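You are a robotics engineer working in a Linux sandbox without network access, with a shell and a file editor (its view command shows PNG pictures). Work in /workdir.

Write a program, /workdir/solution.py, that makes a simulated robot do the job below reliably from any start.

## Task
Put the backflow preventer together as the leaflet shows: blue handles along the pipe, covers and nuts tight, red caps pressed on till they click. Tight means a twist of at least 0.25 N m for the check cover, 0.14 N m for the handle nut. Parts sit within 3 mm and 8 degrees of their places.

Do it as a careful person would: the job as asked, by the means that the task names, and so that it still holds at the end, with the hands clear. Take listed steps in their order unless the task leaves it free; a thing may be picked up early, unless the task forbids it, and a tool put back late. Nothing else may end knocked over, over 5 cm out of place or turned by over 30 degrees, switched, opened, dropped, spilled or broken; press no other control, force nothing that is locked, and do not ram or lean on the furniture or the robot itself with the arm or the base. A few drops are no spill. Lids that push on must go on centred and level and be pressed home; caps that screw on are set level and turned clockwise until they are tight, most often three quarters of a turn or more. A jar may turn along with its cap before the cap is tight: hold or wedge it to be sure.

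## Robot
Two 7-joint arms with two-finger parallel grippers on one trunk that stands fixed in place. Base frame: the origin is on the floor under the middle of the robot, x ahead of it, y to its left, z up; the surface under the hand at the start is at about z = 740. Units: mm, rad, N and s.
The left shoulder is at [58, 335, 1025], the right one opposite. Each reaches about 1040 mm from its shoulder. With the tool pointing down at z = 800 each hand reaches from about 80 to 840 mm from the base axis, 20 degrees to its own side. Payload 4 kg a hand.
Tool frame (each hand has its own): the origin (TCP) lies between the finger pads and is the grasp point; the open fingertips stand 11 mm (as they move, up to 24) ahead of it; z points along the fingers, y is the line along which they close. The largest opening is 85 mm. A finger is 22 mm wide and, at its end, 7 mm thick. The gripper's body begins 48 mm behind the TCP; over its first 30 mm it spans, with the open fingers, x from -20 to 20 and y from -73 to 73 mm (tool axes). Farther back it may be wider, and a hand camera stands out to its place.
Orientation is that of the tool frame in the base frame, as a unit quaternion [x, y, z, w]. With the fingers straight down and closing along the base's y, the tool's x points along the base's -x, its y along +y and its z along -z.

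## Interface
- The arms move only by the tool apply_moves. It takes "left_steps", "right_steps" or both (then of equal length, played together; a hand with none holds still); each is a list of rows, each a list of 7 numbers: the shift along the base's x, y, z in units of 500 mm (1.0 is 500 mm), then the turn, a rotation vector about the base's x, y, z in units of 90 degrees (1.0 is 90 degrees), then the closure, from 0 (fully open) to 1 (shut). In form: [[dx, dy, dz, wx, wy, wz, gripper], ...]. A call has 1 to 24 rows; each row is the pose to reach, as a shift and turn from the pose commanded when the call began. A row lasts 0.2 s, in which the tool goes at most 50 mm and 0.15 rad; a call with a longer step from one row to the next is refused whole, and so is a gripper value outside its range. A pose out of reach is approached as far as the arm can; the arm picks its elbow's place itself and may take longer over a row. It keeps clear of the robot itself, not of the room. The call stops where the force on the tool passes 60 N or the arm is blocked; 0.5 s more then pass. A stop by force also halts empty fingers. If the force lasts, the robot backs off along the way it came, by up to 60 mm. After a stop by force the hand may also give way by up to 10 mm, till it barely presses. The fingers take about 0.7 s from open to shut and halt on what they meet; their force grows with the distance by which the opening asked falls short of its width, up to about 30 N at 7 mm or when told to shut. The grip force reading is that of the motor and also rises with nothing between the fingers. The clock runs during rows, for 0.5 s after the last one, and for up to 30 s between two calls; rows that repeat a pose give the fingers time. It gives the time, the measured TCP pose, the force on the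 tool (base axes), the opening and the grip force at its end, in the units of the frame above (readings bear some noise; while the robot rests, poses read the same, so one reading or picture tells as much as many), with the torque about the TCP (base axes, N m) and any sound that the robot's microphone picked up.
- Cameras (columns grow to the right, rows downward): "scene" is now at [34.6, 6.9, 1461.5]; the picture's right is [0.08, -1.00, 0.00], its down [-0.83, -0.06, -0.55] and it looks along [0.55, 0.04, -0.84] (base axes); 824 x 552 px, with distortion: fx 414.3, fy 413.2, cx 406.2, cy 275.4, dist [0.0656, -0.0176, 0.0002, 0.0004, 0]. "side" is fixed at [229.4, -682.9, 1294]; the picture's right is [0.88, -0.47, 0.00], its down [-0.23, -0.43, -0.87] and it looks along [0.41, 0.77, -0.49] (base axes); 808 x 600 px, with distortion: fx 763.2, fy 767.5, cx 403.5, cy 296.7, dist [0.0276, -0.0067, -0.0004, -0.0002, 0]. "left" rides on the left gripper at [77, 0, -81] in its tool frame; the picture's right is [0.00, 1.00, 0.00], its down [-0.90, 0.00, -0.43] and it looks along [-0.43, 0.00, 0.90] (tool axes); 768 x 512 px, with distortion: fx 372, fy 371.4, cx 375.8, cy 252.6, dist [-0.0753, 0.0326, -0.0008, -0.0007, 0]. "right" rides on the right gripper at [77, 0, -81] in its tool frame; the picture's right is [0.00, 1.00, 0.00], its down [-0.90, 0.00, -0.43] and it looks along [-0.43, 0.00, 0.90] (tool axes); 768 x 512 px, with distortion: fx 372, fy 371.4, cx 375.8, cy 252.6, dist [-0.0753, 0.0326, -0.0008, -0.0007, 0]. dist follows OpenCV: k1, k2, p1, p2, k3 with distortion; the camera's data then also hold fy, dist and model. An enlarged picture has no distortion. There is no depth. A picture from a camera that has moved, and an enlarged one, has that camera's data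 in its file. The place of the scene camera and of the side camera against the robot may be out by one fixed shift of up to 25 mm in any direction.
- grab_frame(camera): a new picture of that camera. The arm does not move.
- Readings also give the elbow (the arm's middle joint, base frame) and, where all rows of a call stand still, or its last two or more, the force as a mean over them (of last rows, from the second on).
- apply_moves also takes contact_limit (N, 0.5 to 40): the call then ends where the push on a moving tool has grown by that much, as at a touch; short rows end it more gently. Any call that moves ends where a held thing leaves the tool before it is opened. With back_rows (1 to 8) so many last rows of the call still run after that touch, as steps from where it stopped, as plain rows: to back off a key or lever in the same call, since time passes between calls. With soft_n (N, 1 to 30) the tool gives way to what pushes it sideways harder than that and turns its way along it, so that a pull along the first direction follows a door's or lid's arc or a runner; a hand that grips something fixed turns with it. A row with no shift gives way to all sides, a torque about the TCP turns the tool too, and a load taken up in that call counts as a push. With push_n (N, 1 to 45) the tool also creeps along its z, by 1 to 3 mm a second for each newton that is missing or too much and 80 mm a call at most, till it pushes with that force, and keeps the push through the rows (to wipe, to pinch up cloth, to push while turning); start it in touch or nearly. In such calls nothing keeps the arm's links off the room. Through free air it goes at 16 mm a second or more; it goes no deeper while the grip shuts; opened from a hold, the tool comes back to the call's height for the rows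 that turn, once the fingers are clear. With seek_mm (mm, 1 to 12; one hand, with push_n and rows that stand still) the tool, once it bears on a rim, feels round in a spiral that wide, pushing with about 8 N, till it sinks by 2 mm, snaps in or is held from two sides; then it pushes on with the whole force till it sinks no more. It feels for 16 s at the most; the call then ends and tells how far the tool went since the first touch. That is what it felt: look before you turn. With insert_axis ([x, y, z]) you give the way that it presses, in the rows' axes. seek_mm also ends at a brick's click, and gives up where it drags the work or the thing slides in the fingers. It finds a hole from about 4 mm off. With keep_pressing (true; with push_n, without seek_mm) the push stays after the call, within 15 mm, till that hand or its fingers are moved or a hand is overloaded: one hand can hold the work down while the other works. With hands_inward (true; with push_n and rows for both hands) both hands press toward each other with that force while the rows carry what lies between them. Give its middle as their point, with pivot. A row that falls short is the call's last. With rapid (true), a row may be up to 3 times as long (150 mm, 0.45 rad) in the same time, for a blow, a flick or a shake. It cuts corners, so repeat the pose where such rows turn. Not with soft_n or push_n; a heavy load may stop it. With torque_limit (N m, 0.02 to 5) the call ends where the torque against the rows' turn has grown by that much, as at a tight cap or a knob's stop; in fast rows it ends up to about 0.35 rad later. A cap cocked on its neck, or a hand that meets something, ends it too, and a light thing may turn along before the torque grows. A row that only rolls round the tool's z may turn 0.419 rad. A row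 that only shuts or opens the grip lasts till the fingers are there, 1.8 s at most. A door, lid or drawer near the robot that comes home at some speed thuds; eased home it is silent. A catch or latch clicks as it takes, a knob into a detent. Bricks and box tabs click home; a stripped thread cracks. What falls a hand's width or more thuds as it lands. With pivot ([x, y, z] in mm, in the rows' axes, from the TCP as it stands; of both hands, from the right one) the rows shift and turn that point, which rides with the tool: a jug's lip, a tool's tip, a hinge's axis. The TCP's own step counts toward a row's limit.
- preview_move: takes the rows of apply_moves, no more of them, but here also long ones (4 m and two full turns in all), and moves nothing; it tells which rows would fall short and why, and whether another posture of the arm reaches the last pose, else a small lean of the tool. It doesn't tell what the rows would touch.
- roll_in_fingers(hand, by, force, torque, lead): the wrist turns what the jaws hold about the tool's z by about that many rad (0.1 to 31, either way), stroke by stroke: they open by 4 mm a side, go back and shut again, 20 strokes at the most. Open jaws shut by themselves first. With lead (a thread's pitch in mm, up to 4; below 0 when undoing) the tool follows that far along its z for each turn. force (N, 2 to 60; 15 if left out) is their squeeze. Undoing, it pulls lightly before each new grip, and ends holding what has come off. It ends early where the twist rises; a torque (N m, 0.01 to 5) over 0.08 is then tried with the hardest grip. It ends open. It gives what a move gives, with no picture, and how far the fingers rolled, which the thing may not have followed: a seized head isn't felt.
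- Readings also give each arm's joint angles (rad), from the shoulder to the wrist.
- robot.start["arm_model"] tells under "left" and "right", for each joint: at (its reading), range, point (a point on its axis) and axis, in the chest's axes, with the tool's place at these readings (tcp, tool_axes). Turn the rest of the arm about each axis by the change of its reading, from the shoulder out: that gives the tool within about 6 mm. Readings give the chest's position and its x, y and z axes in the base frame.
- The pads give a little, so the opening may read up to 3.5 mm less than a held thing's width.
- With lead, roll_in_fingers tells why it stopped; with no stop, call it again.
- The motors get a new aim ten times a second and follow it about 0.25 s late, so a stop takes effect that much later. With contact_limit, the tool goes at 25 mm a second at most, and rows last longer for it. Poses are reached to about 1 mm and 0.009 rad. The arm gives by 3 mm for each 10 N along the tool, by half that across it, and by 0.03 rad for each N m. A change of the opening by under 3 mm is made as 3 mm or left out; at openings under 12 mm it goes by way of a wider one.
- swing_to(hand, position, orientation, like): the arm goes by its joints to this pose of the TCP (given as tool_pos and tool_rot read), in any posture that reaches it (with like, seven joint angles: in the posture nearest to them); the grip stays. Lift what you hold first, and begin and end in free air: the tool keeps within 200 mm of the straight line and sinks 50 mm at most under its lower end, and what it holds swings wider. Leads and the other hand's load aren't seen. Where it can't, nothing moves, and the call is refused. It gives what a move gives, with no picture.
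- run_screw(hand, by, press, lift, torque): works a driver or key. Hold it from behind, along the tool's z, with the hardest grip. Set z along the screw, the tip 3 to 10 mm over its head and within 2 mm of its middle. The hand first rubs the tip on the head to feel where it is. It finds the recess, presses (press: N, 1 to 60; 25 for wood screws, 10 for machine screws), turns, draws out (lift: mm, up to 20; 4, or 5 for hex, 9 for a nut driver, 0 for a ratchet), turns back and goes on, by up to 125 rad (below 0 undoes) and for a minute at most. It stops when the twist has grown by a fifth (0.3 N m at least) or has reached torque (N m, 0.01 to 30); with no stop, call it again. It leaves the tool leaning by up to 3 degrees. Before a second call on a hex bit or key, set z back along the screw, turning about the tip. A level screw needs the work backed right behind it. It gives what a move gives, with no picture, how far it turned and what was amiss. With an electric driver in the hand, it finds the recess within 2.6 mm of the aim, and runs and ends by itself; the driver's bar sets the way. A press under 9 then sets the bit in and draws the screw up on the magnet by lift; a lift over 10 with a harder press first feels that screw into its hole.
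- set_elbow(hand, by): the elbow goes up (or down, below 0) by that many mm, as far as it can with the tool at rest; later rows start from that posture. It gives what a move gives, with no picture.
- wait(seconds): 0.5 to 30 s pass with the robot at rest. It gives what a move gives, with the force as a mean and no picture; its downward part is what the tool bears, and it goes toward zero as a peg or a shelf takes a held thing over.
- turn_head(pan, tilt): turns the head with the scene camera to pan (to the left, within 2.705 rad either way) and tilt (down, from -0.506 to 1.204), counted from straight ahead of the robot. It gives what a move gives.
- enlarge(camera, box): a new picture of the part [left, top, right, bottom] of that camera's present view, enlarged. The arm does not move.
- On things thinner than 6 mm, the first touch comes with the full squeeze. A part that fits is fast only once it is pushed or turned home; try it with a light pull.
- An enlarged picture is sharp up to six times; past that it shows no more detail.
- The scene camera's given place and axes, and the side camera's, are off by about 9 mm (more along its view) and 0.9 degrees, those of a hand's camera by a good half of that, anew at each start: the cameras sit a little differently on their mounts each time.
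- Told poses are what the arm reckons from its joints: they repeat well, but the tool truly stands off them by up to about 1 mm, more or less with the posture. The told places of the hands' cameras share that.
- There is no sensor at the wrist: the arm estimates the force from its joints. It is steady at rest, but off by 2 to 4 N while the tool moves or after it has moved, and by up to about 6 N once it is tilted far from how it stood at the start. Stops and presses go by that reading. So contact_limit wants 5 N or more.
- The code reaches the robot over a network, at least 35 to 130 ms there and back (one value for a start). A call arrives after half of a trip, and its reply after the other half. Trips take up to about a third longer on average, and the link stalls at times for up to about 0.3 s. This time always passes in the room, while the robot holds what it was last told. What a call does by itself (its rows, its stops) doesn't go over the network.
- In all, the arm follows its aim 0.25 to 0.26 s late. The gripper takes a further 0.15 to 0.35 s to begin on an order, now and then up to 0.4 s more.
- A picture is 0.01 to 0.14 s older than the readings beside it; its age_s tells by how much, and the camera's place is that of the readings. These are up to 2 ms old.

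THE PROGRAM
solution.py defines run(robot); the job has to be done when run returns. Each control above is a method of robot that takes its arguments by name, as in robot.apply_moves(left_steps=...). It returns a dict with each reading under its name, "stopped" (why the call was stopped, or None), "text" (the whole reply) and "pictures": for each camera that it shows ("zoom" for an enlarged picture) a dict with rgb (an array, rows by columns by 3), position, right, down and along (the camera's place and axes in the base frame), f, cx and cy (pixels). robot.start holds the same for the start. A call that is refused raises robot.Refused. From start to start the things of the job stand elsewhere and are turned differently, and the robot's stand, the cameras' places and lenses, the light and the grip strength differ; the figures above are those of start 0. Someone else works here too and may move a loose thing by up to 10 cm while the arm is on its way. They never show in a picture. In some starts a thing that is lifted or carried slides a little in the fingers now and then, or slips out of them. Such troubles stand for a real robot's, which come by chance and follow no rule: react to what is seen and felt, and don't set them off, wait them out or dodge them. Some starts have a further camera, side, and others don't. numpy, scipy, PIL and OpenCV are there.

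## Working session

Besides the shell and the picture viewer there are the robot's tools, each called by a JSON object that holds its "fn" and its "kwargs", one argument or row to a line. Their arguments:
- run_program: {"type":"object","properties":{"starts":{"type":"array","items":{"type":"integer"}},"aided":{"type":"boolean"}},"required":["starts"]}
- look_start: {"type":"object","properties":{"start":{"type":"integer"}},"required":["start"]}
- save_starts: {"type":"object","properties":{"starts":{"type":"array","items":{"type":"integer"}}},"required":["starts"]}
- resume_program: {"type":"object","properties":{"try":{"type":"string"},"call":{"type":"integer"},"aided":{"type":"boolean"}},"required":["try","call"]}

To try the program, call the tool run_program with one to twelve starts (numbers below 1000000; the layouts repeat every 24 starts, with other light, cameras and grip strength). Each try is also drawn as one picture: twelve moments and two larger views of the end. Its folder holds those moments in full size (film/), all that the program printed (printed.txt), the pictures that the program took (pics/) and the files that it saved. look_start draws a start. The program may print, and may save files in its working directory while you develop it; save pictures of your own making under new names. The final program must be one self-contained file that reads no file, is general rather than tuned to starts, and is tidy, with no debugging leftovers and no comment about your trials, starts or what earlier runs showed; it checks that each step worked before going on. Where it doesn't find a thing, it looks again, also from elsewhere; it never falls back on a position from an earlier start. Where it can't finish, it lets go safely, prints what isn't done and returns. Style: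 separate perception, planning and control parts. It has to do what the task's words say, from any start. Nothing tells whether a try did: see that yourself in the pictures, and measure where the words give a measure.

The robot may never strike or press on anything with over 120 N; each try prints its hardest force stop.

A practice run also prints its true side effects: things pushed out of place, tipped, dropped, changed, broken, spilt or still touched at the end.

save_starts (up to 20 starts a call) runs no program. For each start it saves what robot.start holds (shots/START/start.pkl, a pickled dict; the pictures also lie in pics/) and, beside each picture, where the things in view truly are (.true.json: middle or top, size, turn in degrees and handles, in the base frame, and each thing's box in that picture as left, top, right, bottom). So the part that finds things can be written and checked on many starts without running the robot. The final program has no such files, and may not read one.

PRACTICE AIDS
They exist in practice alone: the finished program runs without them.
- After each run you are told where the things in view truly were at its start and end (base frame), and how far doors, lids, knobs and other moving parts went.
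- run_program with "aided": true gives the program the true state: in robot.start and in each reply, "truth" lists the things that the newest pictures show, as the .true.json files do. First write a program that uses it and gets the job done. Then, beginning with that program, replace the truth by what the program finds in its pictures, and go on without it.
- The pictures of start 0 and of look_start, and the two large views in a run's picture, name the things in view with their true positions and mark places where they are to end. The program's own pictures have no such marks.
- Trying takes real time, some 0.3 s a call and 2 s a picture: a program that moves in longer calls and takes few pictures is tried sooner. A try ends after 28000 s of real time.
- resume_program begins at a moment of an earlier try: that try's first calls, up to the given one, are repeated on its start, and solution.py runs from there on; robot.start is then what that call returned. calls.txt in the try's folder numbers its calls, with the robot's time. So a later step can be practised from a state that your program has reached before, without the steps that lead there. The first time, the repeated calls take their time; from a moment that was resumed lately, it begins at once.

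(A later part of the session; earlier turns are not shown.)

```bash
cd /workdir && cat src/60_hand.py src/62_look.py
```

```text
# ======================================================================================
# Control: one hand
# ======================================================================================

class Setback(Exception):
    """A step did not go as planned; it may be tried again."""


class Missing(Setback):
    """A thing is not where it was thought to be."""


class Unreachable(Setback):
    """The arm has run into its limits."""


def setback_for(stop):
    """The setback that goes with the robot's reason for stopping."""
    return (Unreachable if "out of reach" in stop else Missing if "held thing left" in stop else Setback)(stop)


class Link:
    """The robot's controls, with its latest readings and the sounds that it has heard."""

    def __init__(self, robot):
        self.robot, self.readings, self.sounds = robot, robot.start, []

    def call(self, control, **arguments):
        try:
            reply = getattr(self.robot, control)(**arguments)
        except self.robot.Refused as refusal:
            raise Setback(f"{control} was refused: {refusal}") from refusal
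        if "left_tool_pos" in reply:
            self.readings = reply
        self.sounds += [line for line in reply["text"].splitlines() if line.startswith("heard")]
        trace(self, control, arguments, reply)  #DEV
        return reply


class Hand:
    """Moves one arm and its gripper, and keeps track of the pose last commanded and of what it holds."""

    def __init__(self, link, side):
        self.link, self.side = link, side
        start = link.robot.start
        self.reach = Reach(start["arm_model"][side], np.array(start["chest position"]))
        self.posture = self.reading("joint angles")
        self.aim, self.asked = self.pose, min(self.opening, 85.0)
        self.mount, self.lens = CAMERA_MOUNT, start["pictures"][side]
        self.tint = table_tint(self.lens["rgb"])
        self.load, self.hold = None, None       # the part held, with its pose in the tool's frame, and how
        self.taken = None                       # that part as it was taken, or as it last slid to

    def reading(self, name):
        return np.array(self.link.readings[f"{self.side}_{name}"], float)

    @property
    def pose(self):
        return pose(self.reading("tool_pos"), Rotation.from_quat(self.reading("tool_rot")).as_matrix())

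    @property
    def opening(self):
        return float(self.reading("opening"))

    @property
    def twist(self):
        return self.reach.roll_sign * self.reading("joint angles")[6]

    @property
    def tangled(self):
        """Whether the forearm has rolled over or the wrist bends far backward, which leaves little room to move."""
        roll, bend = self.reading("joint angles")[4:6]
        return abs(roll) > 1.8 or bend < -0.9

    @property
    def pinching(self):
        """Whether something keeps the fingers from closing as far as they were asked to."""
        return self.opening > self.asked + 1.0

    @property
    def points(self):
        """Points on the hand and its load, in the tool's frame."""
        load = [apply(self.load.pose, self.load.kind.shape.vertices)] if self.load else []
        return np.vstack([HAND_POINTS, finger_points(round(self.opening)), finger_points(round(self.asked)), *load])

    def play(self, poses, **options):
        """Runs through the poses, in as few calls as may be. Tells why it stopped short, if it did."""
        while poses:
            rows = [np.r_[(p[:3, 3] - self.aim[:3, 3]) / 500,
                          rotvec_of(p[:3, :3] @ self.aim[:3, :3].T) / (np.pi / 2), 1 - self.asked / 85]
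                    for p in poses[:24]]
            count = next((k + 1 for k, row in enumerate(rows) if length(row[3:6]) > 1.7), len(rows))
            reply = self.link.call("apply_moves", **options,
                                   **{f"{self.side}_steps": [row.tolist() for row in rows[:count]]})
            why = reply["stopped"] or ("a pose was out of reach" if "out of reach" in reply["text"] else None)
            if why and "held thing left" in why and self.pinching:
                self.aim = self.pose
                count = 1 + int(np.argmin([apart(p, self.aim) for p in poses[:count]]))
                poses = self.line(*poses[count:count + 1]) + poses[count + 1:]
            elif why or "push_n" in options:
                self.aim = self.pose
                return why
            else:
                self.aim, poses = poses[count - 1], poses[count:]
        return None

    def line(self, *goals, step=42.0):
        """The rows' poses for going through the goals in straight lines."""
        return [p for start, goal in zip((self.aim, *goals), goals) for p in between(start, goal, step, 0.13)]

    def move(self, *goals, step=42.0):
        """Moves through the goals and comes to rest at the last."""
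        why = self.play(self.line(*goals, step=step) + [goals[-1]] * 2)
        if not why and length(self.pose[:3, 3] - self.aim[:3, 3]) > 1.2:
            self.aim = self.pose
            why = self.play(self.line(goals[-1], step=10) + [goals[-1]] * 2)
        if why:
            raise setback_for(why)
        self.aim = nudged(self.aim, 0.3 * np.r_[self.pose[:3, 3] - self.aim[:3, 3],
                                                rotvec_of(self.pose[:3, :3] @ self.aim[:3, :3].T)])

    def adjust(self, goal):
        """A short move that brings the measured pose, not the commanded one, to the goal."""
        self.move(goal @ inverse(self.pose) @ self.aim, step=8)

    def feel(self, by, limit=6.0, step=2.0):
        """Moves by this shift till something is touched. Gives the distance left."""
        count, goal = int(np.clip(np.ceil(length(by) / step), 1, 22)), self.pose[:3, 3] + by
        why = self.play([shifted(self.aim, by * min(k / count, 1)) for k in range(1, count + 2)], contact_limit=limit)
        if why and "out of reach" in why:
            raise Unreachable(why)
        return max(float((goal - self.pose[:3, 3]) @ unit(by)), 0.0) if why else 0.0

    def push(self, force, **options):
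        """Presses straight down for a moment."""
        self.play([self.aim] * 6, push_n=force, insert_axis=[0, 0, -1], **options)

    def grip(self, opening):
        self.asked = float(np.clip(opening, 0, 85))
        self.play([self.aim] * 2)

    def use(self, control, **arguments):
        """Calls one of the robot's own routines for this hand, and gives its report."""
        reply = self.link.call(control, hand=self.side, **arguments)
        self.aim = self.pose
        return reply["text"]

    def picture(self, box=None):
        """A view through the hand's camera: the whole of it, or this box of pixels enlarged."""
        if box is None:
            picture = self.link.call("grab_frame", camera=self.side)["pictures"][self.side]
        else:
            picture = self.link.call("enlarge", camera=self.side, box=[int(v) for v in box])["pictures"]["zoom"]
        keep(self, picture, box)  #DEV
        return View(picture, self.pose, self.mount, self.tint, self.opening)

    def close_up(self, point, span):
        """An enlarged view, span mm high, round this point."""
        local = apply(inverse(self.pose @ self.mount), point)
        size = np.array(np.shape(self.lens["rgb"])[1::-1])
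        half = size / size[1] * np.clip(round(span * self.lens["f"] / local[2] / 4) * 2, size[1] // 12, size[1] // 2)
        middle = np.clip(np.round(local[:2] / local[2] * self.lens["f"] + (self.lens["cx"], self.lens["cy"])),
                         half, size - half)
        return self.picture([*(middle - half), *(middle + half)])


# ======================================================================================
# Control: getting about and looking
# ======================================================================================

class Lookout:
    """Moves the hands over the table, one at a time, and keeps the scene up to date from their cameras."""

    def __init__(self, robot):
        self.link, self.scene, self.surveys = Link(robot), Scene(), 0
        self.hands = [Hand(self.link, side) for side in ("left", "right")]
        self.reaches = [hand.reach for hand in self.hands]

    def go(self, hand, goal):
        """Moves the hand over all that is in its way; if the arm gets tangled, once more from its first posture."""
        def follow_route():
            hand.move(*route(hand.reach, self.scene.terrain(), hand.points, hand.aim, goal, hand.twist))

        with contextlib.suppress(Unreachable):
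            follow_route()
            if not hand.tangled:
                return
        with contextlib.suppress(Setback):
            self.unwind(hand)
        try:
            follow_route()
        except Unreachable:
            hand.reach.missed.append(goal)
            raise

    def park(self, hand):
        rest = parking_pose(hand.side)
        if length(hand.aim[:3, 3] - rest[:3, 3]) > 20:
            self.go(hand, rest)

    def unwind(self, hand):
        """Brings an arm that has run into its limits back to its parking pose and its first posture."""
        rest = parking_pose(hand.side)
        hand.play(hand.line(shifted(hand.aim, max(960 - hand.aim[2, 3], 0) * UP)))
        hand.use("swing_to", position=rest[:3, 3].tolist(), like=[*hand.posture[:6], 0.0],
                 orientation=Rotation.from_matrix(rest[:3, :3]).as_quat().tolist())

    def travel(self, hand, goal):
        self.park(self.hands[hand is self.hands[0]])
        self.go(hand, goal)

    def survey(self):
        """Looks over the whole table, finds the body and maps the ground. Gives the views."""
        TAG[0] = "survey"  #DEV
        scene, views, first = self.scene, [], self.scene.ground is None
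        for hand in self.hands:
            if not hand.load:
                hand.asked = 0.0
            for stop in survey_poses(hand.side, self.surveys):
                self.travel(hand, stop)
                views.append(hand.picture())
        self.surveys += 1
        shape = sum((kind.shape.at(where[:3, 3], where[:3, :3]) for (kind, _), where in scene.fitted.items()), BODY)
        fit = find_body(Survey(views), shape, MOUNT_DOUBT if any(hand.mount is CAMERA_MOUNT for hand in self.hands) else None)
        say("survey body", fit.pose[:3, 3], np.degrees(heading(fit.pose[:3, 0])), fit.match)  #DEV
        if fit.match < 0.4:
            raise Missing("the body was not found")
        scene.body = fit.pose
        scene.ground = map_ground(Survey(views, scene.assembly()), scene.body)
        return views

    def take_stock(self, lost=None):
        """Finds the parts that are still to be fitted. Those of the lost kind are sought on the plate too."""
        scene, views = self.scene, self.survey()
        wanted = {kind: len(scene.free_places(kind)) for kind in LEAFLET}
        scene.loose = find_parts(Survey(views, scene.assembly()), scene.ground, wanted, scene.dismissed,
                                 strays(lost, views, scene.assembly()) if lost else [])
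        say("stock", *["%s%s t%.0f r%.2f;" % (p.kind.name, p.middle.round(), np.degrees(p.tilt), p.rating) for p in scene.loose])  #DEV
        note(ground=(scene.ground.heights.astype(np.int16), scene.ground.bare), body=scene.body, loose=[(p.kind.name, p.pose) for p in scene.loose])  #DEV

    def look_round(self, hand, target, count, span, used=(), wide=False):
        """Close-ups of a point from so many sides, each after a wide view if that is asked for."""
        views = []
        for stop in viewpoints(hand.reach, self.scene.terrain(), target, count, hand.twist, used):
            self.travel(hand, stop)
            if wide:
                views.append(hand.picture())
            views.append(hand.close_up(target, span))
        if not views:
            raise Setback("there is no place to look from")
        return views

    def calibrate(self, hand, count):
        """Learns how the hand's camera sits on its mount, by looking at the body from all round."""
        TAG[0] = "calibrate"  #DEV
        scene = self.scene
        views = self.look_round(hand, apply(scene.body, (0, 0, 60)), count, 130, wide=True)
        fit, mount = fit_mount(views, scene.body, scene.assembly()[1:])
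        say("calibrate", hand.side, fit.pose[:3, 3], np.degrees(rotvec_of(fit.pose[:3, :3])), "match %.2f" % fit.match, (inverse(CAMERA_MOUNT) @ mount)[:3, 3], np.degrees(rotvec_of((inverse(CAMERA_MOUNT) @ mount)[:3, :3])))  #DEV
        if fit.match < 0.35:
            raise Missing("the body is not where it was")
        scene.body, hand.mount = fit.pose, mount

    def inspect(self, hand, kind, near, hiders):
        """The part that close-ups show near a point, and those close-ups."""
        views = []
        for count in (2, 1):
            views += self.look_round(hand, near, count, 2 * kind.radius + 50, views)
            part = find_near(kind, views, near, hiders)
            say("inspect", kind.name, part.middle, "moved", part.middle - near, "foot %.1f tilt %.1f match %.2f out %.2f" % (part.foot, np.degrees(part.tilt), part.match, standing_out(part, views)))  #DEV
            note(what="inspect", kind=kind.name, pose=part.pose, views=len(views))  #DEV
            if part.match > 0.5 and part.tilt < 0.02:
                break
        return part, views

    def check_load(self, hand):
        """Measures how the part sits in the hand, and gives the picture."""
        if not hand.pinching:
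            raise Missing(f"the {hand.load.kind.name} is not in the hand")
        view = hand.close_up(apply(hand.pose, hand.load.middle), 90)
        if hand.hold.squeeze < 10:
            steady, slid = (fit_load(hand.taken, hand.hold, view, play) for play in (1, 4))
            say("load", hand.load.kind.name, *["shift %s turn %s match %.2f" % (f.pose[:3, 3] - hand.taken.pose[:3, 3], np.degrees(rotvec_of(f.pose[:3, :3] @ hand.taken.pose[:3, :3].T)).round(1), f.match) for f in (steady, slid)[:1 + (slid.match > steady.match + 0.03)]])  #DEV
            if slid.match > steady.match + 0.06 or length(steady.middle - hand.taken.middle) > 2.5:
                hand.taken = slid if slid.match > 0.3 else hand.taken
                steady = fit_load(hand.taken, hand.hold, view)
            note(what="load", kind=hand.load.kind.name, pose=hand.pose @ steady.pose)  #DEV
            if steady.match > 0.25:
                hand.load = steady
        return view

    def check_body(self, hand, views=()):
        """Measures where the body stands, from a new wide view and any others from the same place."""
        scene = self.scene
        hiders = scene.assembly()[1:] + ([(hand.load.kind.shape, hand.pose @ hand.load.pose)] if hand.load else [])
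        fit = refit_body(scene.body, [hand.picture(), *views], hiders)
        say("body", fit.pose[:3, 3] - scene.body[:3, 3], np.degrees(rotvec_of(fit.pose[:3, :3] @ scene.body[:3, :3].T)), "z %.2f match %.2f" % (fit.pose[2, 3], fit.match))  #DEV
        note(what="body", kind="body", pose=fit.pose)  #DEV
        if fit.match < 0.38:
            raise Missing("the body is not where it was")
        scene.body = pose(fit.pose[:3, 3], turn(heading(fit.pose[:3, 0]) * UP))

    def check_place(self, hand, kind, place):
        """The part as it is seen at its place: from where the hand is, and if in doubt from elsewhere too."""
        scene = self.scene
        hiders, where = scene.assembly(without=(kind, place)), scene.body @ pose((*place, kind.home))
        middle = apply(where, kind.middle)
        if length(hand.pose[:3, 3] - middle) < 110:
            part = fit_at_place(kind, where, [hand.close_up(middle, 2 * kind.radius + 40)], hiders)
            report(part, scene.body, place)  #DEV
            if sits_home(part, scene.body, place) and part.match > 0.45 and kind is not GASKET:
                return part
        found, views = self.inspect(hand, kind, middle + 3 * UP, hiders)
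        part = fit_at_place(kind, where, views, hiders)
        report(part, scene.body, place), report(found, scene.body, place)  #DEV
        at_place, elsewhere = (one.match * (0.1 + colour_share(one, views, hiders)) for one in (part, found))
        return found if elsewhere > 1.1 * at_place else part
```

```bash
cd /workdir && cat src/64_handle.py src/66_job.py
```

```text
# ======================================================================================
# Control: handling the body and the parts
# ======================================================================================

class Fitter(Lookout):
    """Takes parts and fits them, by sight and by feel."""

    def __init__(self, robot):
        super().__init__(robot)
        self.tried = []             # the tool's poses in grips that have failed

    def slide_body(self, hand, shift):
        """Drags the body over the table, with a finger in each of its chambers."""
        TAG[0] = "slide"  #DEV
        tool = slide_grip(hand.reach, self.scene.body, shift)[1]
        hand.asked = 72.0
        self.travel(hand, tool @ pose(-42 * UP))
        self.check_body(hand)
        tool = slide_grip(hand.reach, self.scene.body, shift)[1]
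        if hand.feel(tool[:3, 3] - hand.pose[:3, 3], 8, 4) > 8:
            raise Setback("the fingers did not enter the chambers")
        hand.grip(0)
        held, way = inverse(hand.pose) @ self.scene.body, unit(shift)
        if hand.opening > 45:
            hand.play(hand.line(shifted(hand.aim, 5 * UP), shifted(hand.aim, 5 * UP + shift + 14 * way), step=2.5))
            hand.play([shifted(hand.aim, -16 * way - 5 * UP)] * 3)
            body = hand.pose @ held
            self.scene.body = pose((*body[:2, 3], TABLE), turn(heading(body[:3, 0]) * UP))
        hand.grip(72)
        hand.move(hand.aim @ pose(-45 * UP))

    def pick(self, hand, part, grip, views):
        """Takes the part, after a last look at it from just above."""
        hand.asked = grip.opening
        self.tried.append(grip.pose)
        self.travel(hand, grip.approach)
        view = hand.close_up(part.middle, 2 * part.kind.radius + 40)
        here = refit(grip.part, [view], shift=0.7)
        grip.part = refit(grip.part, [*views, view])
        say("last look match %.2f all %.2f" % (here.match, grip.part.match), grip.part.middle - part.middle)  #DEV
        note(what="last", kind=part.kind.name, pose=grip.part.pose)  #DEV
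        if here.match < min(0.5 * part.match, 0.3) or apart(grip.pose, self.tried[-1]) > 30:
            raise Setback(f"the {part.kind.name} has moved")
        if grip.hold is WALL_PINCH:
            hand.adjust(shifted(grip.approach, 3 * UP))
            hand.feel(grip.pose[:3, 3] + 3 * UP - hand.pose[:3, 3], step=4)
            hand.feel(-6 * UP, 5, 0.7)
        else:
            hand.adjust(grip.approach)
            if hand.feel(grip.pose[:3, 3] - hand.pose[:3, 3], step=3) > 2.5:
                raise Setback(f"the fingers met something beside the {part.kind.name}")
        hand.grip(grip.hold.width - grip.hold.squeeze)
        if not hand.pinching or hand.opening > grip.hold.width + 3:
            raise Setback(f"the fingers did not close on the {part.kind.name} as planned")
        off = (inverse(hand.pose) @ grip.pose)[:3, 3] * (1, grip.hold is WALL_PINCH, 1)
        if hand.feel(25 * UP, 15, 3) > 5 and hand.pinching:
            raise Setback(f"the {part.kind.name} is stuck")
        hand.load = hand.taken = Part(part.kind, pose(off) @ inverse(grip.tool))
        hand.hold = grip.hold
        self.scene.loose.remove(part)
        self.check_load(hand)
        self.tried.pop()
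        if on_peg(part):
            self.scene.pegs.append((rod(part.kind.radius - 2, -10, 4), pose(part.middle)))

    def lower(self, hand, by):
        """Lowers the load by so much, or till it touches. Gives the distance left."""
        left = hand.feel(-by * UP)
        if not hand.pinching:
            raise Missing(f"the {hand.load.kind.name} has slipped from the hand")
        return left

    def release(self, hand):
        """Opens the fingers and draws back. Gives the part as it was let go."""
        part = Part(hand.load.kind, hand.pose @ hand.load.pose)
        hand.grip(hand.hold.width + 8)
        hand.load = None
        hand.move(hand.aim @ pose(-30 * UP), step=8)
        return part

    def lay_down(self, hand, setting=None):
        """Sets the load on the table; with no plan, on the best spot that there is for it."""
        scene, load = self.scene, hand.load
        TAG[0] = "lay " + load.kind.name  #DEV
        if setting is None:
            terrain = scene.terrain()
            spots = free_spots(self.reaches, self.hands.index(hand), scene, terrain, load.kind, hand.pose[:3, 3])
            settings = (laying_down(hand.reach, terrain, spots, load.kind, hand.hold, load.pose, tilt, slack)
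                        for slack in (4, 15) for tilt in (0, np.pi / 2))
            setting = next((setting for setting in settings if setting.target is not None), None)
        if setting is None:
            raise Setback(f"there is no spot for the {load.kind.name}")
        self.travel(hand, shifted(setting.target, (setting.drop + 15) * UP) @ inverse(load.pose))
        hand.feel(-15.5 * UP)
        scene.loose.append(self.release(hand))

    def line_up(self, hand, target, height, allowance):
        """Brings the load right over its place at this height; target is its pose there in the body's frame.
        The allowance shifts it along the line of sight, along which the camera measures least well."""
        for _ in range(3):
            self.check_body(hand, [self.check_load(hand)])
            tool = hand.pose
            sight = level(heading(tool[:3, :3] @ (hand.load.middle - hand.mount[:3, 3])))
            part = shifted(self.scene.body @ target, (height - target[2, 3]) * UP + allowance * sight)
            askew = angle_between(hand.load.pose[:3, 2], -UP)
            if askew > hand.hold.pitch + 0.03:
                raise Setback(f"the {hand.load.kind.name} has turned in the fingers")
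            goal = part @ inverse(hand.load.pose)
            if hand.load.kind.tight:
                goal = pose(part[:3, 3] - hand.aim[:3, :3] @ hand.load.pose[:3, 3], hand.aim[:3, :3])
            say("correct", goal[:3, 3] - tool[:3, 3], np.degrees(rotvec_of(goal[:3, :3] @ tool[:3, :3].T)))  #DEV
            hand.adjust(goal)
            if length((goal - tool)[:3, 3]) < 2:
                return

    def insert(self, hand, setting):
        """Carries the load to its place and lowers it as far as it goes by a light push."""
        scene, kind = self.scene, hand.load.kind
        target, hover = inverse(scene.body) @ setting.target, kind.entry + 6

        def over(height):
            return shifted(scene.body @ target, (height - kind.rest) * UP) @ inverse(hand.load.pose)

        def short():
            return (hand.pose @ hand.load.pose)[2, 3] - scene.body[2, 3] - kind.rest - setting.drop

        self.travel(hand, hand.reach.pulled_in(over(max(hover, 118))))
        self.check_body(hand)
        upright = hand.load.tilt > 2.7 and kind not in (SPRING, GASKET)
        for attempt, allowance in enumerate((0, 0, 0, 0) if upright else (0, 1.3, -1.3, 2.6, -2.6)):
            hand.move(over(hover), step=15)
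            self.line_up(hand, target, hover, allowance)
            self.lower(hand, short() + (1.5 if setting.drop == 0 else 0))
            say("lowered short %.2f" % short(), (inverse(scene.body) @ hand.pose @ hand.load.pose)[:2, 3] - setting.place)  #DEV
            if short() > kind.snag and upright:
                if attempt < 2:
                    self.wiggle(hand)
                else:
                    hand.push(9, seek_mm=2.5)
                say("eased short %.2f" % short())  #DEV
            if short() < kind.snag:
                return
        raise Setback(f"the {kind.name} does not go in")

    def wiggle(self, hand):
        """Turns the load to and fro under a light push, so that it slips past an edge or finds its square."""
        pivot = hand.pose[:3, :3] @ hand.load.pose[:3, 3]
        turns = [0.04, 0.08, 0.12, 0.08, 0.04, 0, -0.04, -0.08, -0.12, -0.08, -0.04, 0, 0, 0]
        hand.play([pose(hand.aim[:3, 3], turn(by * UP) @ hand.aim[:3, :3]) for by in turns],
                  push_n=6, insert_axis=[0, 0, -1], pivot=pivot.tolist())

    def stand_over(self, hand, place, height, opening, lines):
        """Brings the empty hand upright over a place, its fingertips at this height, closing along one of the lines."""
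        scene, terrain = self.scene, self.scene.terrain()
        tools = [scene.body @ pose((*place, height + fingertip(opening)), tool_rot(line - np.pi / 2)) for line in lines]
        tool = min(tools, key=lambda tool: min(hand.reach.strain(tool), 1e3) + 3 * abs(hand.reach.twist(tool) - hand.twist))
        local = inverse(scene.body) @ tool
        hand.asked = opening
        self.travel(hand, tool)
        self.check_body(hand)
        hand.adjust(scene.body @ local)

    def click_cap(self, hand, place):
        """Presses a cap with the closed fingertips, ever harder till it clicks. Tells whether it is on."""
        self.stand_over(hand, place, CAP.rest + 28, 0, np.radians(np.arange(0, 360, 15)))
        touched = hand.feel(-19 * UP, 5) > 0
        for force in (20, 32, 45) if touched else ():
            hand.push(force)
            say("cap top %.2f" % (hand.pose[2, 3] - fingertip(0) - self.scene.body[2, 3]), self.link.sounds)  #DEV
            if any("snap" in sound or "click" in sound for sound in self.link.sounds):
                break
        self.withdraw(hand)
        return touched

    def withdraw(self, hand):
        """Lifts the empty hand, and opens it for a look at the work."""
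        hand.move(shifted(hand.aim, 35 * UP), step=10)
        hand.grip(60)

    def straddle(self, hand, part, place, height):
        """Puts the open fingers on either side of a threaded part whose underside is at this height."""
        hold, body = part.kind.holds[0], self.scene.body
        tips = hold.floor + 1 + max(height - (4 if part.kind is NUT else 0), part.kind.home)
        upright = tool_rot(yaw_and_lean(hand.aim[:3, :3])[0])
        hand.adjust(pose(apply(body, (*place, tips + fingertip(hold.width))), upright))

    def regrip(self, hand, part, place):
        """Brings the open fingers round a threaded part, in line with its flats."""
        kind, local = part.kind, inverse(self.scene.body) @ part.pose
        self.stand_over(hand, place, local[2, 3] + 2 * kind.middle[2] + 8, kind.holds[0].width + 12,
                        heading(local[:3, 0]) + np.radians(FLATS))
        self.straddle(hand, part, place, local[2, 3])

    def screw_down(self, hand, part, place):
        """Turns the part between the fingers clockwise, following it down. Tells whether it got tight."""
        kind, text = part.kind, ""
        height, hand.load = (inverse(self.scene.body) @ part.pose)[2, 3], None
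        while height > kind.home - 6 and "torque asked" not in text and "on nothing" not in text:
            if text:
                self.straddle(hand, part, place, height)
            torque = kind.tight * (1.8 if height > kind.home - 2.5 else 1.4)
            text = hand.use("roll_in_fingers", by=7.5, force=25, torque=torque, lead=kind.lead)
            hand.asked = max(hand.opening, kind.holds[0].width + 8)
            rolled = sum(map(float, re.findall(r"fingers rolled: ([\d.]+)", text)))
            height -= max(rolled, 2) * kind.lead / (2 * np.pi)
            say("rolled %.1f height %.1f tips %.2f" % (rolled, height, hand.pose[2, 3] - fingertip(kind.holds[0].width) - self.scene.body[2, 3]))  #DEV
        self.withdraw(hand)
        return "torque asked" in text

    def unscrew(self, hand, part, place):
        """Backs off a part that has jammed on its thread."""
        kind = part.kind
        depth = max(kind.rest - (inverse(self.scene.body) @ part.pose)[2, 3], 0)
        self.regrip(hand, part, place)
        hand.use("roll_in_fingers", by=-min(3 + 2 * np.pi * depth / kind.lead, 30), force=40, lead=-kind.lead)
        hand.grip(kind.holds[0].width + 10)
        self.withdraw(hand)

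    def work_gasket(self, hand, place, ring):
        """Centres a ring that hangs on its seat between the fingers, and presses it down round the seat."""
        local = inverse(self.scene.body) @ ring.pose
        line = heading(local[:3, 3] - (*place, 0) + 20 * local[:3, 2] * -np.sign(local[2, 2]))
        for way in (line, line + np.pi / 2):
            self.stand_over(hand, place, 102, 60, [way, way + np.pi])
            hand.feel((84.5 - 102 + fingertip(45) - fingertip(60)) * UP, 5, 3)
            hand.grip(45)
            hand.grip(52)
            hand.move(self.scene.body @ pose((*place, 101 + fingertip(38.5)), self.scene.body[:3, :3].T @ hand.aim[:3, :3]), step=8)
            hand.grip(38.5)
            say("pressed gasket left %.2f" % hand.feel((86.5 - 101) * UP, 9))  #DEV
            hand.close_up(apply(self.scene.body, (*place, 88)), 85)  #DEV
            self.withdraw(hand)


# ======================================================================================
# Control: the job
# ======================================================================================

class Job(Fitter):
    """Goes through the leaflet's steps in order, and checks each part before it takes the next."""

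    def __init__(self, robot):
        super().__init__(robot)
        self.stale = True           # whether the scene has to be surveyed anew
        self.doubt = None           # the hand, kind and place of a part that may or may not have got there
        self.baffled = []           # the arms that found no way to take a part, each with where that part was

    def get_ready(self, kind):
        """Finds the body, draws it within reach, calibrates the cameras on it, and finds the parts."""
        scene = self.scene
        if any(hand.mount is CAMERA_MOUNT for hand in self.hands):
            self.survey()
        else:
            self.take_stock(lost=kind)
        chambers_open = len(scene.free_places(POPPET)) == len(CHAMBERS)
        shift = plan_slide(self.reaches, scene) if chambers_open else np.zeros(3)
        say("slide", shift)  #DEV
        if shift.any():
            hand = min(self.hands, key=lambda hand: slide_grip(hand.reach, scene.body, shift)[0])
            self.calibrate(hand, 3)
            self.slide_body(hand, shift)
        if shift.any() or not scene.loose:
            for hand in sorted(self.hands, key=lambda hand: hand.aim[2, 3]):
                self.calibrate(hand, 5)
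            self.take_stock()
        self.stale = False

    def secure(self, hand, kind, place, fast=False):
        """Looks at a place, and presses or turns the part there till it is home. Tells whether one is seen."""
        scene, fast = self.scene, fast or not (kind is CAP or kind.tight)
        scene.fitted[kind, place] = pose((*place, kind.home))
        try:
            for attempt in range(6):
                part = self.check_place(hand, kind, place)
                home = fast and sits_home(part, scene.body, place)
                if home or attempt == 5 or not convincing(part) or not is_started(part, scene.body, place):
                    break
                if kind is GASKET:
                    self.work_gasket(hand, place, part)
                elif kind is CAP:
                    fast = self.click_cap(hand, place)
                elif fast:
                    fast = self.unscrew(hand, part, place)
                else:
                    self.regrip(hand, part, place)
                    fast = self.screw_down(hand, part, place)
        finally:
            del scene.fitted[kind, place]
        if home:
            scene.fitted[kind, place] = inverse(scene.body) @ part.pose if kind.tight else pose((*place, kind.home))
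        elif convincing(part):
            print(f"A {kind.name} does not sit right and has to be taken again.")
            scene.loose.insert(0, part)
        self.doubt = None
        return convincing(part)

    def advance(self, kind):
        """Takes one part of this kind to its place, or to a spot from which that can be done."""
        scene = self.scene
        if not scene.parts(kind):
            raise Missing(f"no {kind.name} was found")
        seen, arm, place = assign(self.reaches, scene, kind, self.baffled)
        hand = self.hands[arm]
        TAG[0] = kind.name; say("=====", kind.name, hand.side, place, seen.middle.round(), self.link.readings["time"], "real %.0f" % (time.time() - T0))  #DEV
        hand.asked = 40.0
        part, views = self.inspect(hand, kind, seen.middle, scene.assembly())
        scene.loose.remove(seen)
        if not convincing(part):
            scene.dismissed.append(seen)
            raise Missing(f"the {kind.name} is not where it was seen")
        scene.loose.append(part)
        grip, setting = plan_transfer(self.reaches, arm, scene, part, place, self.tried)
        if grip is None:
            self.baffled.append((hand.reach, part.middle))
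            raise Setback(f"there is no way to take the {kind.name}")
        say("plan", grip.family[1:], "w", grip.hold.width, "cost %.1f lean %.0f" % (grip.cost, np.degrees(angle_between(grip.pose[:3, 2], -UP))), "->", setting.place or setting.target[:3, 3], "cost %.1f drop %.1f lean %.0f" % (setting.cost, setting.drop, np.degrees(angle_between((setting.target @ grip.tool)[:3, 2], -UP))))  #DEV
        self.pick(hand, part, grip, views)
        if not setting.place:
            return self.lay_down(hand, setting)
        self.doubt = hand, kind, place
        self.link.sounds.clear()
        self.insert(hand, setting)
        if kind.tight:
            hand.push(6)
            tight = self.screw_down(hand, Part(kind, scene.body @ pose((*place, kind.rest))), place)
        else:
            self.release(hand)
            hand.grip(60)
        if not self.secure(hand, kind, place, kind.tight and tight):
            self.doubt = hand, kind, place
            raise Missing(f"the {kind.name} is not seen at its place")

    def recover(self):
        """Leaves both hands empty and clear of everything."""
        for hand in self.hands:
            try:
                if hand.load and hand.pinching:
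                    self.lay_down(hand)
                elif hand.aim[2, 3] < TALL - 60:
                    self.stale |= bool(hand.load)
                    hand.load = None
                    hand.grip(hand.opening + 8)
                    hand.move(hand.reach.pulled_in(hand.aim @ pose(-30 * UP)), step=8)
            except Setback as setback:
                print(f"While clearing the {hand.side} hand: {setback}")
                self.stale = True
                if not hand.load:
                    with contextlib.suppress(Setback):
                        self.unwind(hand)
            if not hand.pinching:
                hand.load = None

    def do_step(self, kind):
        """Fits all parts of one kind. Tells whether that was done."""
        for _ in range(len(kind.places) + 14):
            if not self.scene.free_places(kind):
                break
            try:
                if any(hand.load for hand in self.hands):
                    self.recover()
                if self.stale:
                    self.get_ready(kind)
                if self.doubt:
                    self.secure(*self.doubt)
                else:
                    self.advance(kind)
            except Setback as setback:
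                print(f"Setback at the {kind.name}s: {setback}")
                say("SETBACK", kind.name, type(setback).__name__, setback)  #DEV
                self.stale |= isinstance(setback, Missing)
                self.recover()
        return not self.scene.free_places(kind)

    def run(self):
        for kind in LEAFLET:
            if kind.name in SKIP: continue  #DEV
            if not self.do_step(kind):
                if GO_ON: self.doubt = None; continue  #DEV
                break
        with contextlib.suppress(Setback):
            self.recover()
            for hand in self.hands:
                self.park(hand)
        left = [f"{len(self.scene.free_places(kind))} {kind.name}(s)" for kind in LEAFLET if self.scene.free_places(kind)]
        print("Not fitted: " + ", ".join(left) if left else "The backflow preventer is put together.")


def run(robot):
    Job(robot).run()
```

```bash
cd /workdir && cat src/34_measure.py src/40_arm.py; cat devrun.py devresume.py tr1.py mk.sh
```

```text
# ======================================================================================
# Perception: measuring things from close by
# ======================================================================================

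MOUNT_DOUBT = [4, 4, 8, 0.01, 0.01, 0.01]


def fit_mount(views, body, hiders=()):
    """From wide and enlarged views in turn: the body's fit and the camera's seat on the hand."""
    for these, doubt, reaches in ((views[::2], [15, 15, 2, 0.003, 0.003, 0.1], [20, 14, 9, 5, 3, 2]),
                                  (views, [5, 5, 2, 0.002, 0.002, 0.1], [4, 2, 1, 0.6, 0.4])):
        fit = fit_shape(BODY, body, these, doubt, reaches, hiders, mount_doubt=MOUNT_DOUBT)
        body, mount = fit.pose, views[0].mount @ nudged(np.eye(4), np.array(fit.mount_error))
        for view in views:
            view.mount = mount
    return fit, mount


def refit_wire(spring, views, shift):
    """The spring fitted by its wire: from where it is thought to be, and if that fails from lying level there."""
    def fit_from(guess):
        lever = -guess[:3, :3] @ SPRING.middle
        return fit_wire(guess, views, play_about(lever, np.eye(3), [2.5 * shift] * 3, [0.17 * shift] * 3))

    fit, axis = fit_from(spring.pose), spring.pose[:3, 2]
    middle = spring.middle - UP * min(abs(axis[2]) * SPRING.middle[2], spring.middle[2] - TABLE - 7.7)
    for by in np.radians([0, 30, -30, 60, -60, 90]) if shift > 1 else ():
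        if fit.match < 0.45 or (by == 0 and 0.1 < abs(axis[2]) < 0.95):
            lying = spring_pose(middle, level(heading(axis) + by), spring.pose)
            fit = max(fit, fit_from(lying), key=lambda fit: fit.match)
    middle, axis = apply(fit.pose, SPRING.middle), fit.pose[:3, 2]
    axis = UP * np.sign(axis[2]) if length(axis[:2]) < 0.04 else axis
    return Part(SPRING, spring_pose(middle, axis, spring.pose), fit.match)


def refit_outline(part, views, hiders, shift):
    """The part fitted by its outline. One that stands straight is kept so; one close to a surface is put on it."""
    lean, reaches = 0.05 if part.tilt > 0.02 else 1e-3, [2, 1, 0.6, 0.4]
    fit = fit_shape(part.kind.shape, part.pose, views, [shift, shift, shift, lean, lean, 0.05], reaches, hiders)
    found = Part(part.kind, fit.pose, fit.match)
    for surface, above in ((TABLE, 3), (BOARD, 2)):
        if surface - 5 < found.foot < surface + above:
            fit = fit_shape(part.kind.shape, shifted(found.pose, (surface - found.foot) * UP), views,
                            [shift, shift, 0.01, lean / 5, lean / 5, 0.05], reaches, hiders)
            return Part(part.kind, fit.pose, fit.match)
    return found


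def refit(part, views, hiders=(), shift=1.5):
    """The part fitted anew, from a pose that is out by about this shift."""
    found = refit_outline(part, views, hiders, shift)
    if part.kind is not SPRING:
        return found
    by_wire = refit_wire(part, views, shift)
    return found if np.sin(found.tilt) < 0.02 and found.match > by_wire.match else by_wire


def find_near(kind, views, near, hiders):
    """The part that close-ups show near a point. It must stand out by its colour as well as fit their edges."""
    part = refit(recognise(kind, views, near, 13, hiders), views, hiders)
    part.match *= rise(standing_out(part, views), 0.02, 0.14)
    return part


def convincing(part):
    """Whether a fit is good enough to act on."""
    return part.match > (0.5 if part.kind is NUT else 0.36)


def refit_body(body, views, hiders):
    """The body fitted to views from one place: from where it was, and if that fits badly from round there too."""
    best = fit_shape(BODY, body, views, [2, 2, 1, 0.002, 0.002, 0.01],
                     [2, 1, 0.6, 0.4] if len(views) > 1 else [5, 3, 1.5, 0.8], hiders, stance=0)
    for shift in (0 * X, X, -X, Y, -Y):
        if best.match < 0.5:
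            rough = fit_shape(BODY, shifted(body, 6 * shift), views[:1], [6, 6, 0.5, 0.002, 0.002, 0.04],
                              [10, 6, 3, 1.5], hiders, stance=0)
            fit = fit_shape(BODY, rough.pose, views, [2, 2, 1, 0.002, 0.002, 0.01], [2, 1, 0.6, 0.4], hiders, stance=0)
            best = max(best, fit, key=lambda fit: fit.match)
    return best


def fit_load(load, hold, view, play=1.0):
    """A held part's pose in the tool's frame. The pads centre it; it may have slid or pivoted between them."""
    guess = view.tool @ load.pose
    lever = guess[:3, 3] - apply(view.tool, (fingertip(hold.width) - 4) * UP)
    shifts, turns = ((1.5,) * 3, (0.06,) * 3) if hold is WALL_PINCH else ((play, 0.3, play), (0.01, 0.03 * play, 0.02))
    moves = play_about(lever, view.tool[:3, :3].T, shifts, turns)
    if load.kind is SPRING:
        fit = fit_wire(guess, [view], moves)
    else:
        fit = fit_shape(load.kind.shape, guess, [view], moves.T @ moves, np.geomspace(2.5 * play, 0.3, 5), stance=0)
    return Part(load.kind, inverse(view.tool) @ fit.pose, fit.match)


def colour_share(part, views, hiders):
    """How much of the part's surface in sight has the colour that it should have."""
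    samples = []
    for view in views:
        points = apply(part.pose, part.kind.shape.surface(apply(inverse(part.pose), view.eye), 400))
        columns, rows = np.int32(view.project(points[view.shows(points, hiders)])).T
        samples += list(likeness(part.kind.name, *(tint[rows, columns] for tint in view.colours)))
    return float(np.sum(samples)) / max(len(samples), 10)


def fit_at_place(kind, where, views, hiders):
    """The best fit of a part that should be at about this pose, turned anyhow if it is screwed on.
    The edges of an empty place may fit too, so the match counts only with the right colour."""
    spins = np.radians([0, 15, 30, 45] if kind.tight else [0])
    fit = max((fit_shape(kind.shape, where @ pose(rot=turn(spin * UP)), views, [0.6, 0.6, 2.5, 0.03, 0.03, 0.12],
                         [2.5, 1.5, 0.8, 0.4], hiders) for spin in spins), key=lambda fit: fit.match)
    return Part(kind, fit.pose, fit.match * rise(colour_share(Part(kind, fit.pose), views, hiders), 0.03, 0.13))


def offsets(part, body, place):
    """How far a part is off its place: sideways, upward, and in angle."""
    local = Part(part.kind, inverse(body) @ part.pose)
    local = local.flipped() if part.kind.two_way and local.tilt > np.pi / 2 else local
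    askew = abs(wrap(heading(local.pose[:3, 0]), np.pi)) if part.kind is HANDLE else 0
    return length(local.middle[:2] - place), local.pose[2, 3] - part.kind.home, max(local.tilt, askew)


def sits_home(part, body, place):
    aside, above, angle = offsets(part, body, place)
    return convincing(part) and aside < 2.5 and abs(above) < (4 if part.kind is SPRING else 2.8) and angle < 0.125


def is_started(part, body, place):
    """Whether a part sits so that pressing or turning will bring it home."""
    aside, above, angle = offsets(part, body, place)
    if part.kind is GASKET:
        return aside < 9 and above < 16 and angle < 0.6
    return (part.kind is CAP or part.kind.tight) and aside < 3 and above < 11 and angle < 0.17


# ======================================================================================
# Planning: what an arm can reach, and by which way
# ======================================================================================

DOWN = np.diag([-1.0, 1.0, -1.0])


def tool_rot(yaw, lean=(0, 0, 0)):
    """The tool turned by yaw from its resting orientation, then leant by a horizontal rotation vector."""
    return turn(lean) @ turn(yaw * UP) @ DOWN


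def yaw_and_lean(rot):
    lean = rotvec_of(swing(-UP, rot[:, 2])) if rot[2, 2] > -1 + 1e-10 else np.zeros(3)
    return heading((turn(-lean) @ rot @ DOWN)[:, 0]), lean


def between(start, goal, step, turn_step, laps=0):
    """Poses along the straight line from start to goal, which turn the short way round and so many laps more."""
    (yaw0, lean0), (yaw1, lean1) = yaw_and_lean(start[:3, :3]), yaw_and_lean(goal[:3, :3])
    shift, by = goal[:3, 3] - start[:3, 3], wrap(yaw1 - yaw0) + 2 * np.pi * laps
    count = int(np.ceil(max(length(shift) / step, np.hypot(by, length(lean1 - lean0)) / turn_step, 1)))
    return [pose(start[:3, 3] + shift * t, tool_rot(yaw0 + by * t, lean0 + (lean1 - lean0) * t))
            for t in np.arange(1, count + 1) / count]


class Reach:
    """A shoulder-elbow-wrist model of one arm, with the elbow up."""

    def __init__(self, model, chest):
        point = np.array(model["point"])
        self.shoulder = point[1] + chest
        self.upper, self.fore = length(point[3] - point[1]), length(point[5] - point[3])
        self.hand = length(model["tcp"] - point[5])
        self.roll_sign = -np.sign(np.dot(model["axis"][6], np.array(model["tool_axes"])[2]))
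        self.bend_limit = model["range"][5][1]
        self.missed = []

    def wrist(self, tool):
        return tool[:3, 3] - self.hand * tool[:3, 2]

    def azimuth(self, point):
        return heading(point - self.shoulder)

    def elbow(self, tool):
        line = self.wrist(tool) - self.shoulder
        span, along = length(line), unit(line)
        near = min((span ** 2 + self.upper ** 2 - self.fore ** 2) / (2 * span), self.upper)
        return self.shoulder + near * along + np.sqrt(self.upper ** 2 - near ** 2) * unit(UP - along[2] * along)

    def ring(self, tool):
        """The wrist's level distance from the shoulder, and the least and most that it may be at that height."""
        line = self.wrist(tool) - self.shoulder
        least = max(280 ** 2 - line[2] ** 2, self.fore ** 2 - (self.upper - line[2]) ** 2, 150 ** 2) ** 0.5
        return length(line[:2]), least, max((self.upper + self.fore - 12) ** 2 - line[2] ** 2, 0) ** 0.5

    def spare(self, tool):
        """How far, in mm, the pose is from being out of reach; below zero if it is."""
        out, least, most = self.ring(tool)
        bend = angle_between(self.wrist(tool) - self.elbow(tool), tool[:3, 2])
        return min(most - out, out - least, (self.bend_limit - 0.08 - bend) * 200)

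    def strain(self, *tools):
        """A cost for working in these poses. It grows near the arm's limits, the sooner the more the tool leans,
        with a wrist bent backward, and near poses that the arm has failed to reach."""
        spare = min(self.spare(tool) for tool in tools)
        twist = abs(self.twist(tools[0])) if spare > 0 else np.inf
        if twist > 2.9:
            return np.inf
        return (0.3 * max(25 - spare, 0) + 0.5 * twist + 14 * max(twist - 2.4 + 1.2 * (1 + tools[0][2, 2]), 0)
                + 40 * max(-0.1 - np.dot(*self.hinge(tools[0])), 0)
                + sum(40 for other in self.missed if apart(other, tools[0]) < 80))

    def pulled_in(self, tool):
        """The nearest pose at this height that the arm reaches with ease."""
        out, least, most = self.ring(tool)
        return shifted(tool, (np.clip(out, least + 20, most - 6) - out) * level(self.azimuth(self.wrist(tool))))

    def hinge(self, tool):
        """The wrist's axis of bending, as long as the sine of the bend; and that axis with the hand hanging down."""
        return (np.cross(tool[:3, 2], unit(self.wrist(tool) - self.elbow(tool))),
                np.cross(level(self.azimuth(self.wrist(tool))), UP))

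    def twist(self, tool):
        """The last joint's angle: zero with the camera on the far side, growing with yaw."""
        hinge, across = self.hinge(tool)
        hinge = hinge * np.sign(hinge @ across) + 0.1 * across
        return -float(np.arctan2(hinge @ tool[:3, 0], hinge @ tool[:3, 1]))

    def laps(self, start, goal, twist):
        """The whole turns to add to the short way from start to goal, for the last joint to stay in its range."""
        twist += wrap(self.twist(start) - twist)
        twist += (wrap(yaw_and_lean(goal[:3, :3])[0] - yaw_and_lean(start[:3, :3])[0])
                  - wrap(self.azimuth(self.wrist(goal)) - self.azimuth(self.wrist(start))))
        return round((self.twist(goal) - twist) / (2 * np.pi))
def run(robot):
    try: Job(robot).run()
    except Exception: import traceback; say(traceback.format_exc()); print("EXC")
    finally: save()
class Proxy:
    def __init__(s,robot,start): s._r=robot; s.start=start
    def __getattr__(s,k): return getattr(s._r,k)
def resumed(robot,run_name,n,done,extra=()):
    s0=pickle.load(open('/workdir/shots/0/start.pkl','rb')); L=[l for l in pickle.load(open(f'/workdir/runs/{run_name}/log.pkl','rb')) if l['n']<=n]
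    start={**s0,**{k:v for k,v in robot.start.items() if k!='pictures'}}; start['pictures']={}
    for h in ('left','right'):
        pic=dict([l for l in L if l['cam']==h and l['box'] is None][0]['pic']); pic['rgb']=np.ascontiguousarray(cv2.imdecode(pic['rgb'],1)[...,::-1]); start['pictures'][h]=pic
    job=Job(Proxy(robot,start)); K={k.name:k for k in LEAFLET}; sc=job.scene
    for hand in job.hands:
        l=[l for l in L if l['cam']==hand.side][-1]; hand.mount,hand.tint=l['mount'],l['tint']; hand.posture=np.array(s0[hand.side+'_joint angles'])
    F=[f for l in L for f in l.get('fits',[])]; f=[f for f in F if 'ground' in f][-1]
    sc.body=f['body']; sc.ground=Ground(np.float32(f['ground'][0]),None,f['ground'][1]); sc.loose=[Part(K[k],p) for k,p in f['loose'] if k not in done]
    for k,pl in [(K[k],pl) for k in done for pl in K[k].places]+[(K[k],pl) for k,pl in extra]: sc.fitted[k,pl]=pose((*pl,k.home))
    sc.pegs=[(rod(K[f['kind']].radius-2,-10,4),pose(Part(K[f['kind']],f['pose']).middle)) for f in F if f.get('what')=='last' and on_peg(Part(K[f['kind']],f['pose']))]
    return job
def run(robot):
    try: trial(robot)
    except Exception: import traceback; say(traceback.format_exc()); print("EXC")
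    finally: save()
def trial(robot):
    job=resumed(robot,'026_start66',353,['cap','seat','poppet','spring'])
    job.do_step(GASKET); job.recover()
#!/bin/bash
cat src/[0-9]*.py "$@" > solution.py; python3 -m py_compile solution.py
```

```bash
cd /workdir && cp -r src src_027 && for r in runs/02[3467]_*; do echo -n "$r: "; grep -h "^load gasket" $r/say.txt | sed -E 's/.*match ([0-9.]+).*/\1/' | tr '\n' ' '; echo; done; cat blocks.py; grep -n "def stamp" -A22 src/30_vision.py
```

```text
runs/023_start25: 0.29 0.59 0.60 0.46 0.39 
runs/023_start26: 0.43 0.47 0.49 0.53 
runs/023_start29: 0.52 0.52 0.48 0.45 
runs/024_start28: 
runs/024_start31: 
runs/024_start33: 0.49 0.53 0.51 0.52 
runs/024_start39: 0.40 0.49 0.49 0.56 
runs/024_start42: 
runs/024_start46: 0.52 0.56 0.19 0.36 0.57 0.60 0.53 0.60 
runs/026_start48: 0.43 0.53 0.54 0.55 
runs/026_start52: 0.53 0.49 
runs/026_start55: 0.53 0.62 0.51 0.55 
runs/026_start56: 0.58 0.57 0.47 0.49 
runs/026_start62: 0.50 0.54 
runs/026_start64: 0.48 0.54 0.49 0.56 
runs/026_start66: 0.43 0.50 0.50 
runs/026_start67: 0.45 0.54 0.53 0.51 
runs/027_start66: 0.22 0.18 0.28 0.25 0.25 0.28 0.28 0.18 0.18 0.17 0.16 0.17 0.54 0.41 0.41 0.45 0.42 0.47 0.42 0.42 
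import glob,re,sys
# blocks.py kind regex runs...
kind,pat=sys.argv[1:3]
for r in sys.argv[3:]:
  for f in sorted(glob.glob('runs/%s*/say.txt'%r)):
    t=open(f,errors='ignore').read()
    for blk in t.split('===== ')[1:]:
        if blk.startswith(kind) and re.search(pat,blk):
            print('##',f[5:-8],blk.split('\n')[0][:50])
            ls=[re.sub(r' +',' ',l) for l in blk.split('\n')[1:] if re.match(r'plan|last|load|lowered|eased|SETBACK|  at place|inspect',l)]
            i=max([k for k,l in enumerate(ls) if l.startswith('plan')]+[1])
            print('   '+'\n   '.join(l[:130] for l in ls[i-1:i+3]+[l for l in ls[i+3:] if not l.startswith(('load','inspect'))]))
```

```bash
cd /workdir && awk '/===== gasket/{c++} c==1' runs/026_start67/say.txt | cut -c1-220 | head -70
```

```text
===== gasket left (42, 0) [615. 281. 760.] 567.6 real 718
  .333 572.2  right_s=19 [400.2, -450.2, 999.9] F[-1.4, 1.5, 0.4] T0.04 o59.5/0.0 q[-0.8, 1.2, 0.1]
  .334 575.2  left_st=12 [602.7, 285.2, 857.6] F[-0.6, -0.5, -1.8] T0.09 o39.6/0.1 q[-0.0, 1.0, 0.2]
  .336 580.5  left_st=23 [610.3, 289.2, 857.9] F[-0.1, 0.2, -1.4] T0.05 o39.6/0.2 q[0.4, 0.9, -1.6]
inspect gasket [615.22 280.47 761.55] moved [ 0.66 -0.78  1.85] foot 759.6 tilt 0.0 match 0.67 out 0.71
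plan () w 8.8 cost 25.0 lean 36 -> (42, 0) cost 8.0 drop 0.0 lean 36
  .338 586.1  left_st=23 [617.0, 238.9, 791.8] F[-0.6, -0.4, -1.1] T0.09 o14.9/0.0 q[0.3, 1.3, -0.6]
last look match 0.60 all 0.65 [ 0.17 -0.14 -0.09]
  .340 587.4  left_st=3 [617.7, 238.0, 795.4] F[-1.1, -0.9, -2.8] T0.01 o14.9/0.0 q[0.3, 1.3, -0.6]
  .341 589.2  contact=6.0 left_st=6 [617.2, 248.8, 779.7] F[-0.4, -0.2, -0.9] T0.1 o14.9/0.2 q[0.3, 1.2, -0.6]
  .342 591.8  contact=5 left_st=10 [617.4, 248.2, 776.5] F[-1.3, 0.0, 2.8] T0.12 o15.1/1.0 q[0.3, 1.2, -0.6]
  .343 593.1  left_st=2 [618.0, 249.9, 778.7] F[-0.9, 0.8, 4.6] T-0.03 o7.7/31.2 q[0.3, 1.2, -0.6]
  .344 595.7  contact=15 left_st=10 [617.6, 249.1, 799.7] F[-2.1, -0.8, -4.9] T-0.07 o7.7/30.6 q[0.3, 1.3, -0.6]
load gasket shift [ 0.97 -0.33  0.31] turn [-1.3 -1.7  1.9] match 0.45
  .346 599.6  left_st=16 [577.5, -18.7, 876.4] F[-0.6, -1.5, 0.5] T0.08 o7.7/30.9 q[0.2, 0.9, -0.3]
body [1.03 0.27 0.25] [ 0.11  0.04 -0.37] z 739.86 match 0.67
  .348 600.9  left_st=3 [577.5, -18.7, 872.3] F[-0.2, -1.6, 0.8] T0.17 o7.7/30.7 q[0.2, 0.9, -0.3]
load gasket shift [ 0.97 -0.22  0.36] turn [-2.1 -1.7  2. ] match 0.54
body [-0.07  0.14  0.15] [0.11 0.09 0.08] z 740.02 match 0.68
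correct [ 0.32  0.08 -0.11] [ 0.65 -0.58  0.16]
  .351 602.4  left_st=3 [578.2, -18.4, 871.7] F[-0.8, -1.6, 0.4] T0.18 o7.7/31.0 q[0.2, 0.9, -0.3]
  .352 605.8  contact=6.0 left_st=14 [577.8, -19.0, 848.6] F[-0.1, -0.9, 2.8] T0.22 o7.7/30.6 q[0.2, 0.9, -0.3]
lowered short 0.45 [ 0.4 -0.1]
  .353 607.1  left_st=2 [578.0, -18.7, 847.3] F[0.0, -1.0, 1.0] T0.21 o16.3/0.1 q[0.2, 0.9, -0.3]
  .354 608.9  left_st=6 [561.8, -28.2, 870.8] F[0.2, -1.3, -2.0] T0.1 o16.3/0.0 q[0.2, 0.9, -0.3]
  .355 610.5  left_st=2 [561.8, -28.1, 870.6] F[0.3, -1.3, -2.1] T0.1 o59.5/0.1 q[0.2, 0.9, -0.3]
  at place gasket [ 0.17 -0.1   0.58] tilt 0.3 yaw -0 match 0.70 HOME
  .357 613.2  left_st=10 [593.0, 2.7, 925.7] F[-1.5, -0.6, -2.8] T0.03 o59.5/0.1 q[-0.0, 1.4, -0.2]
  .359 618.5  left_st=23 [596.6, -4.6, 926.2] F[-0.6, -0.6, -1.5] T-0.01 o59.5/0.0 q[-0.5, 1.2, 1.9]
inspect gasket [604.49  -1.16 825.86] moved [ 0.05  0.43 -2.21] foot 823.9 tilt 0.0 match 0.75 out 0.52
  at place gasket [-0.33  0.17  0.75] tilt 0.3 yaw 1 match 0.74 HOME
  at place gasket [-0.39  0.19  0.79] tilt 0.0 yaw 74 match 0.75 HOME
```

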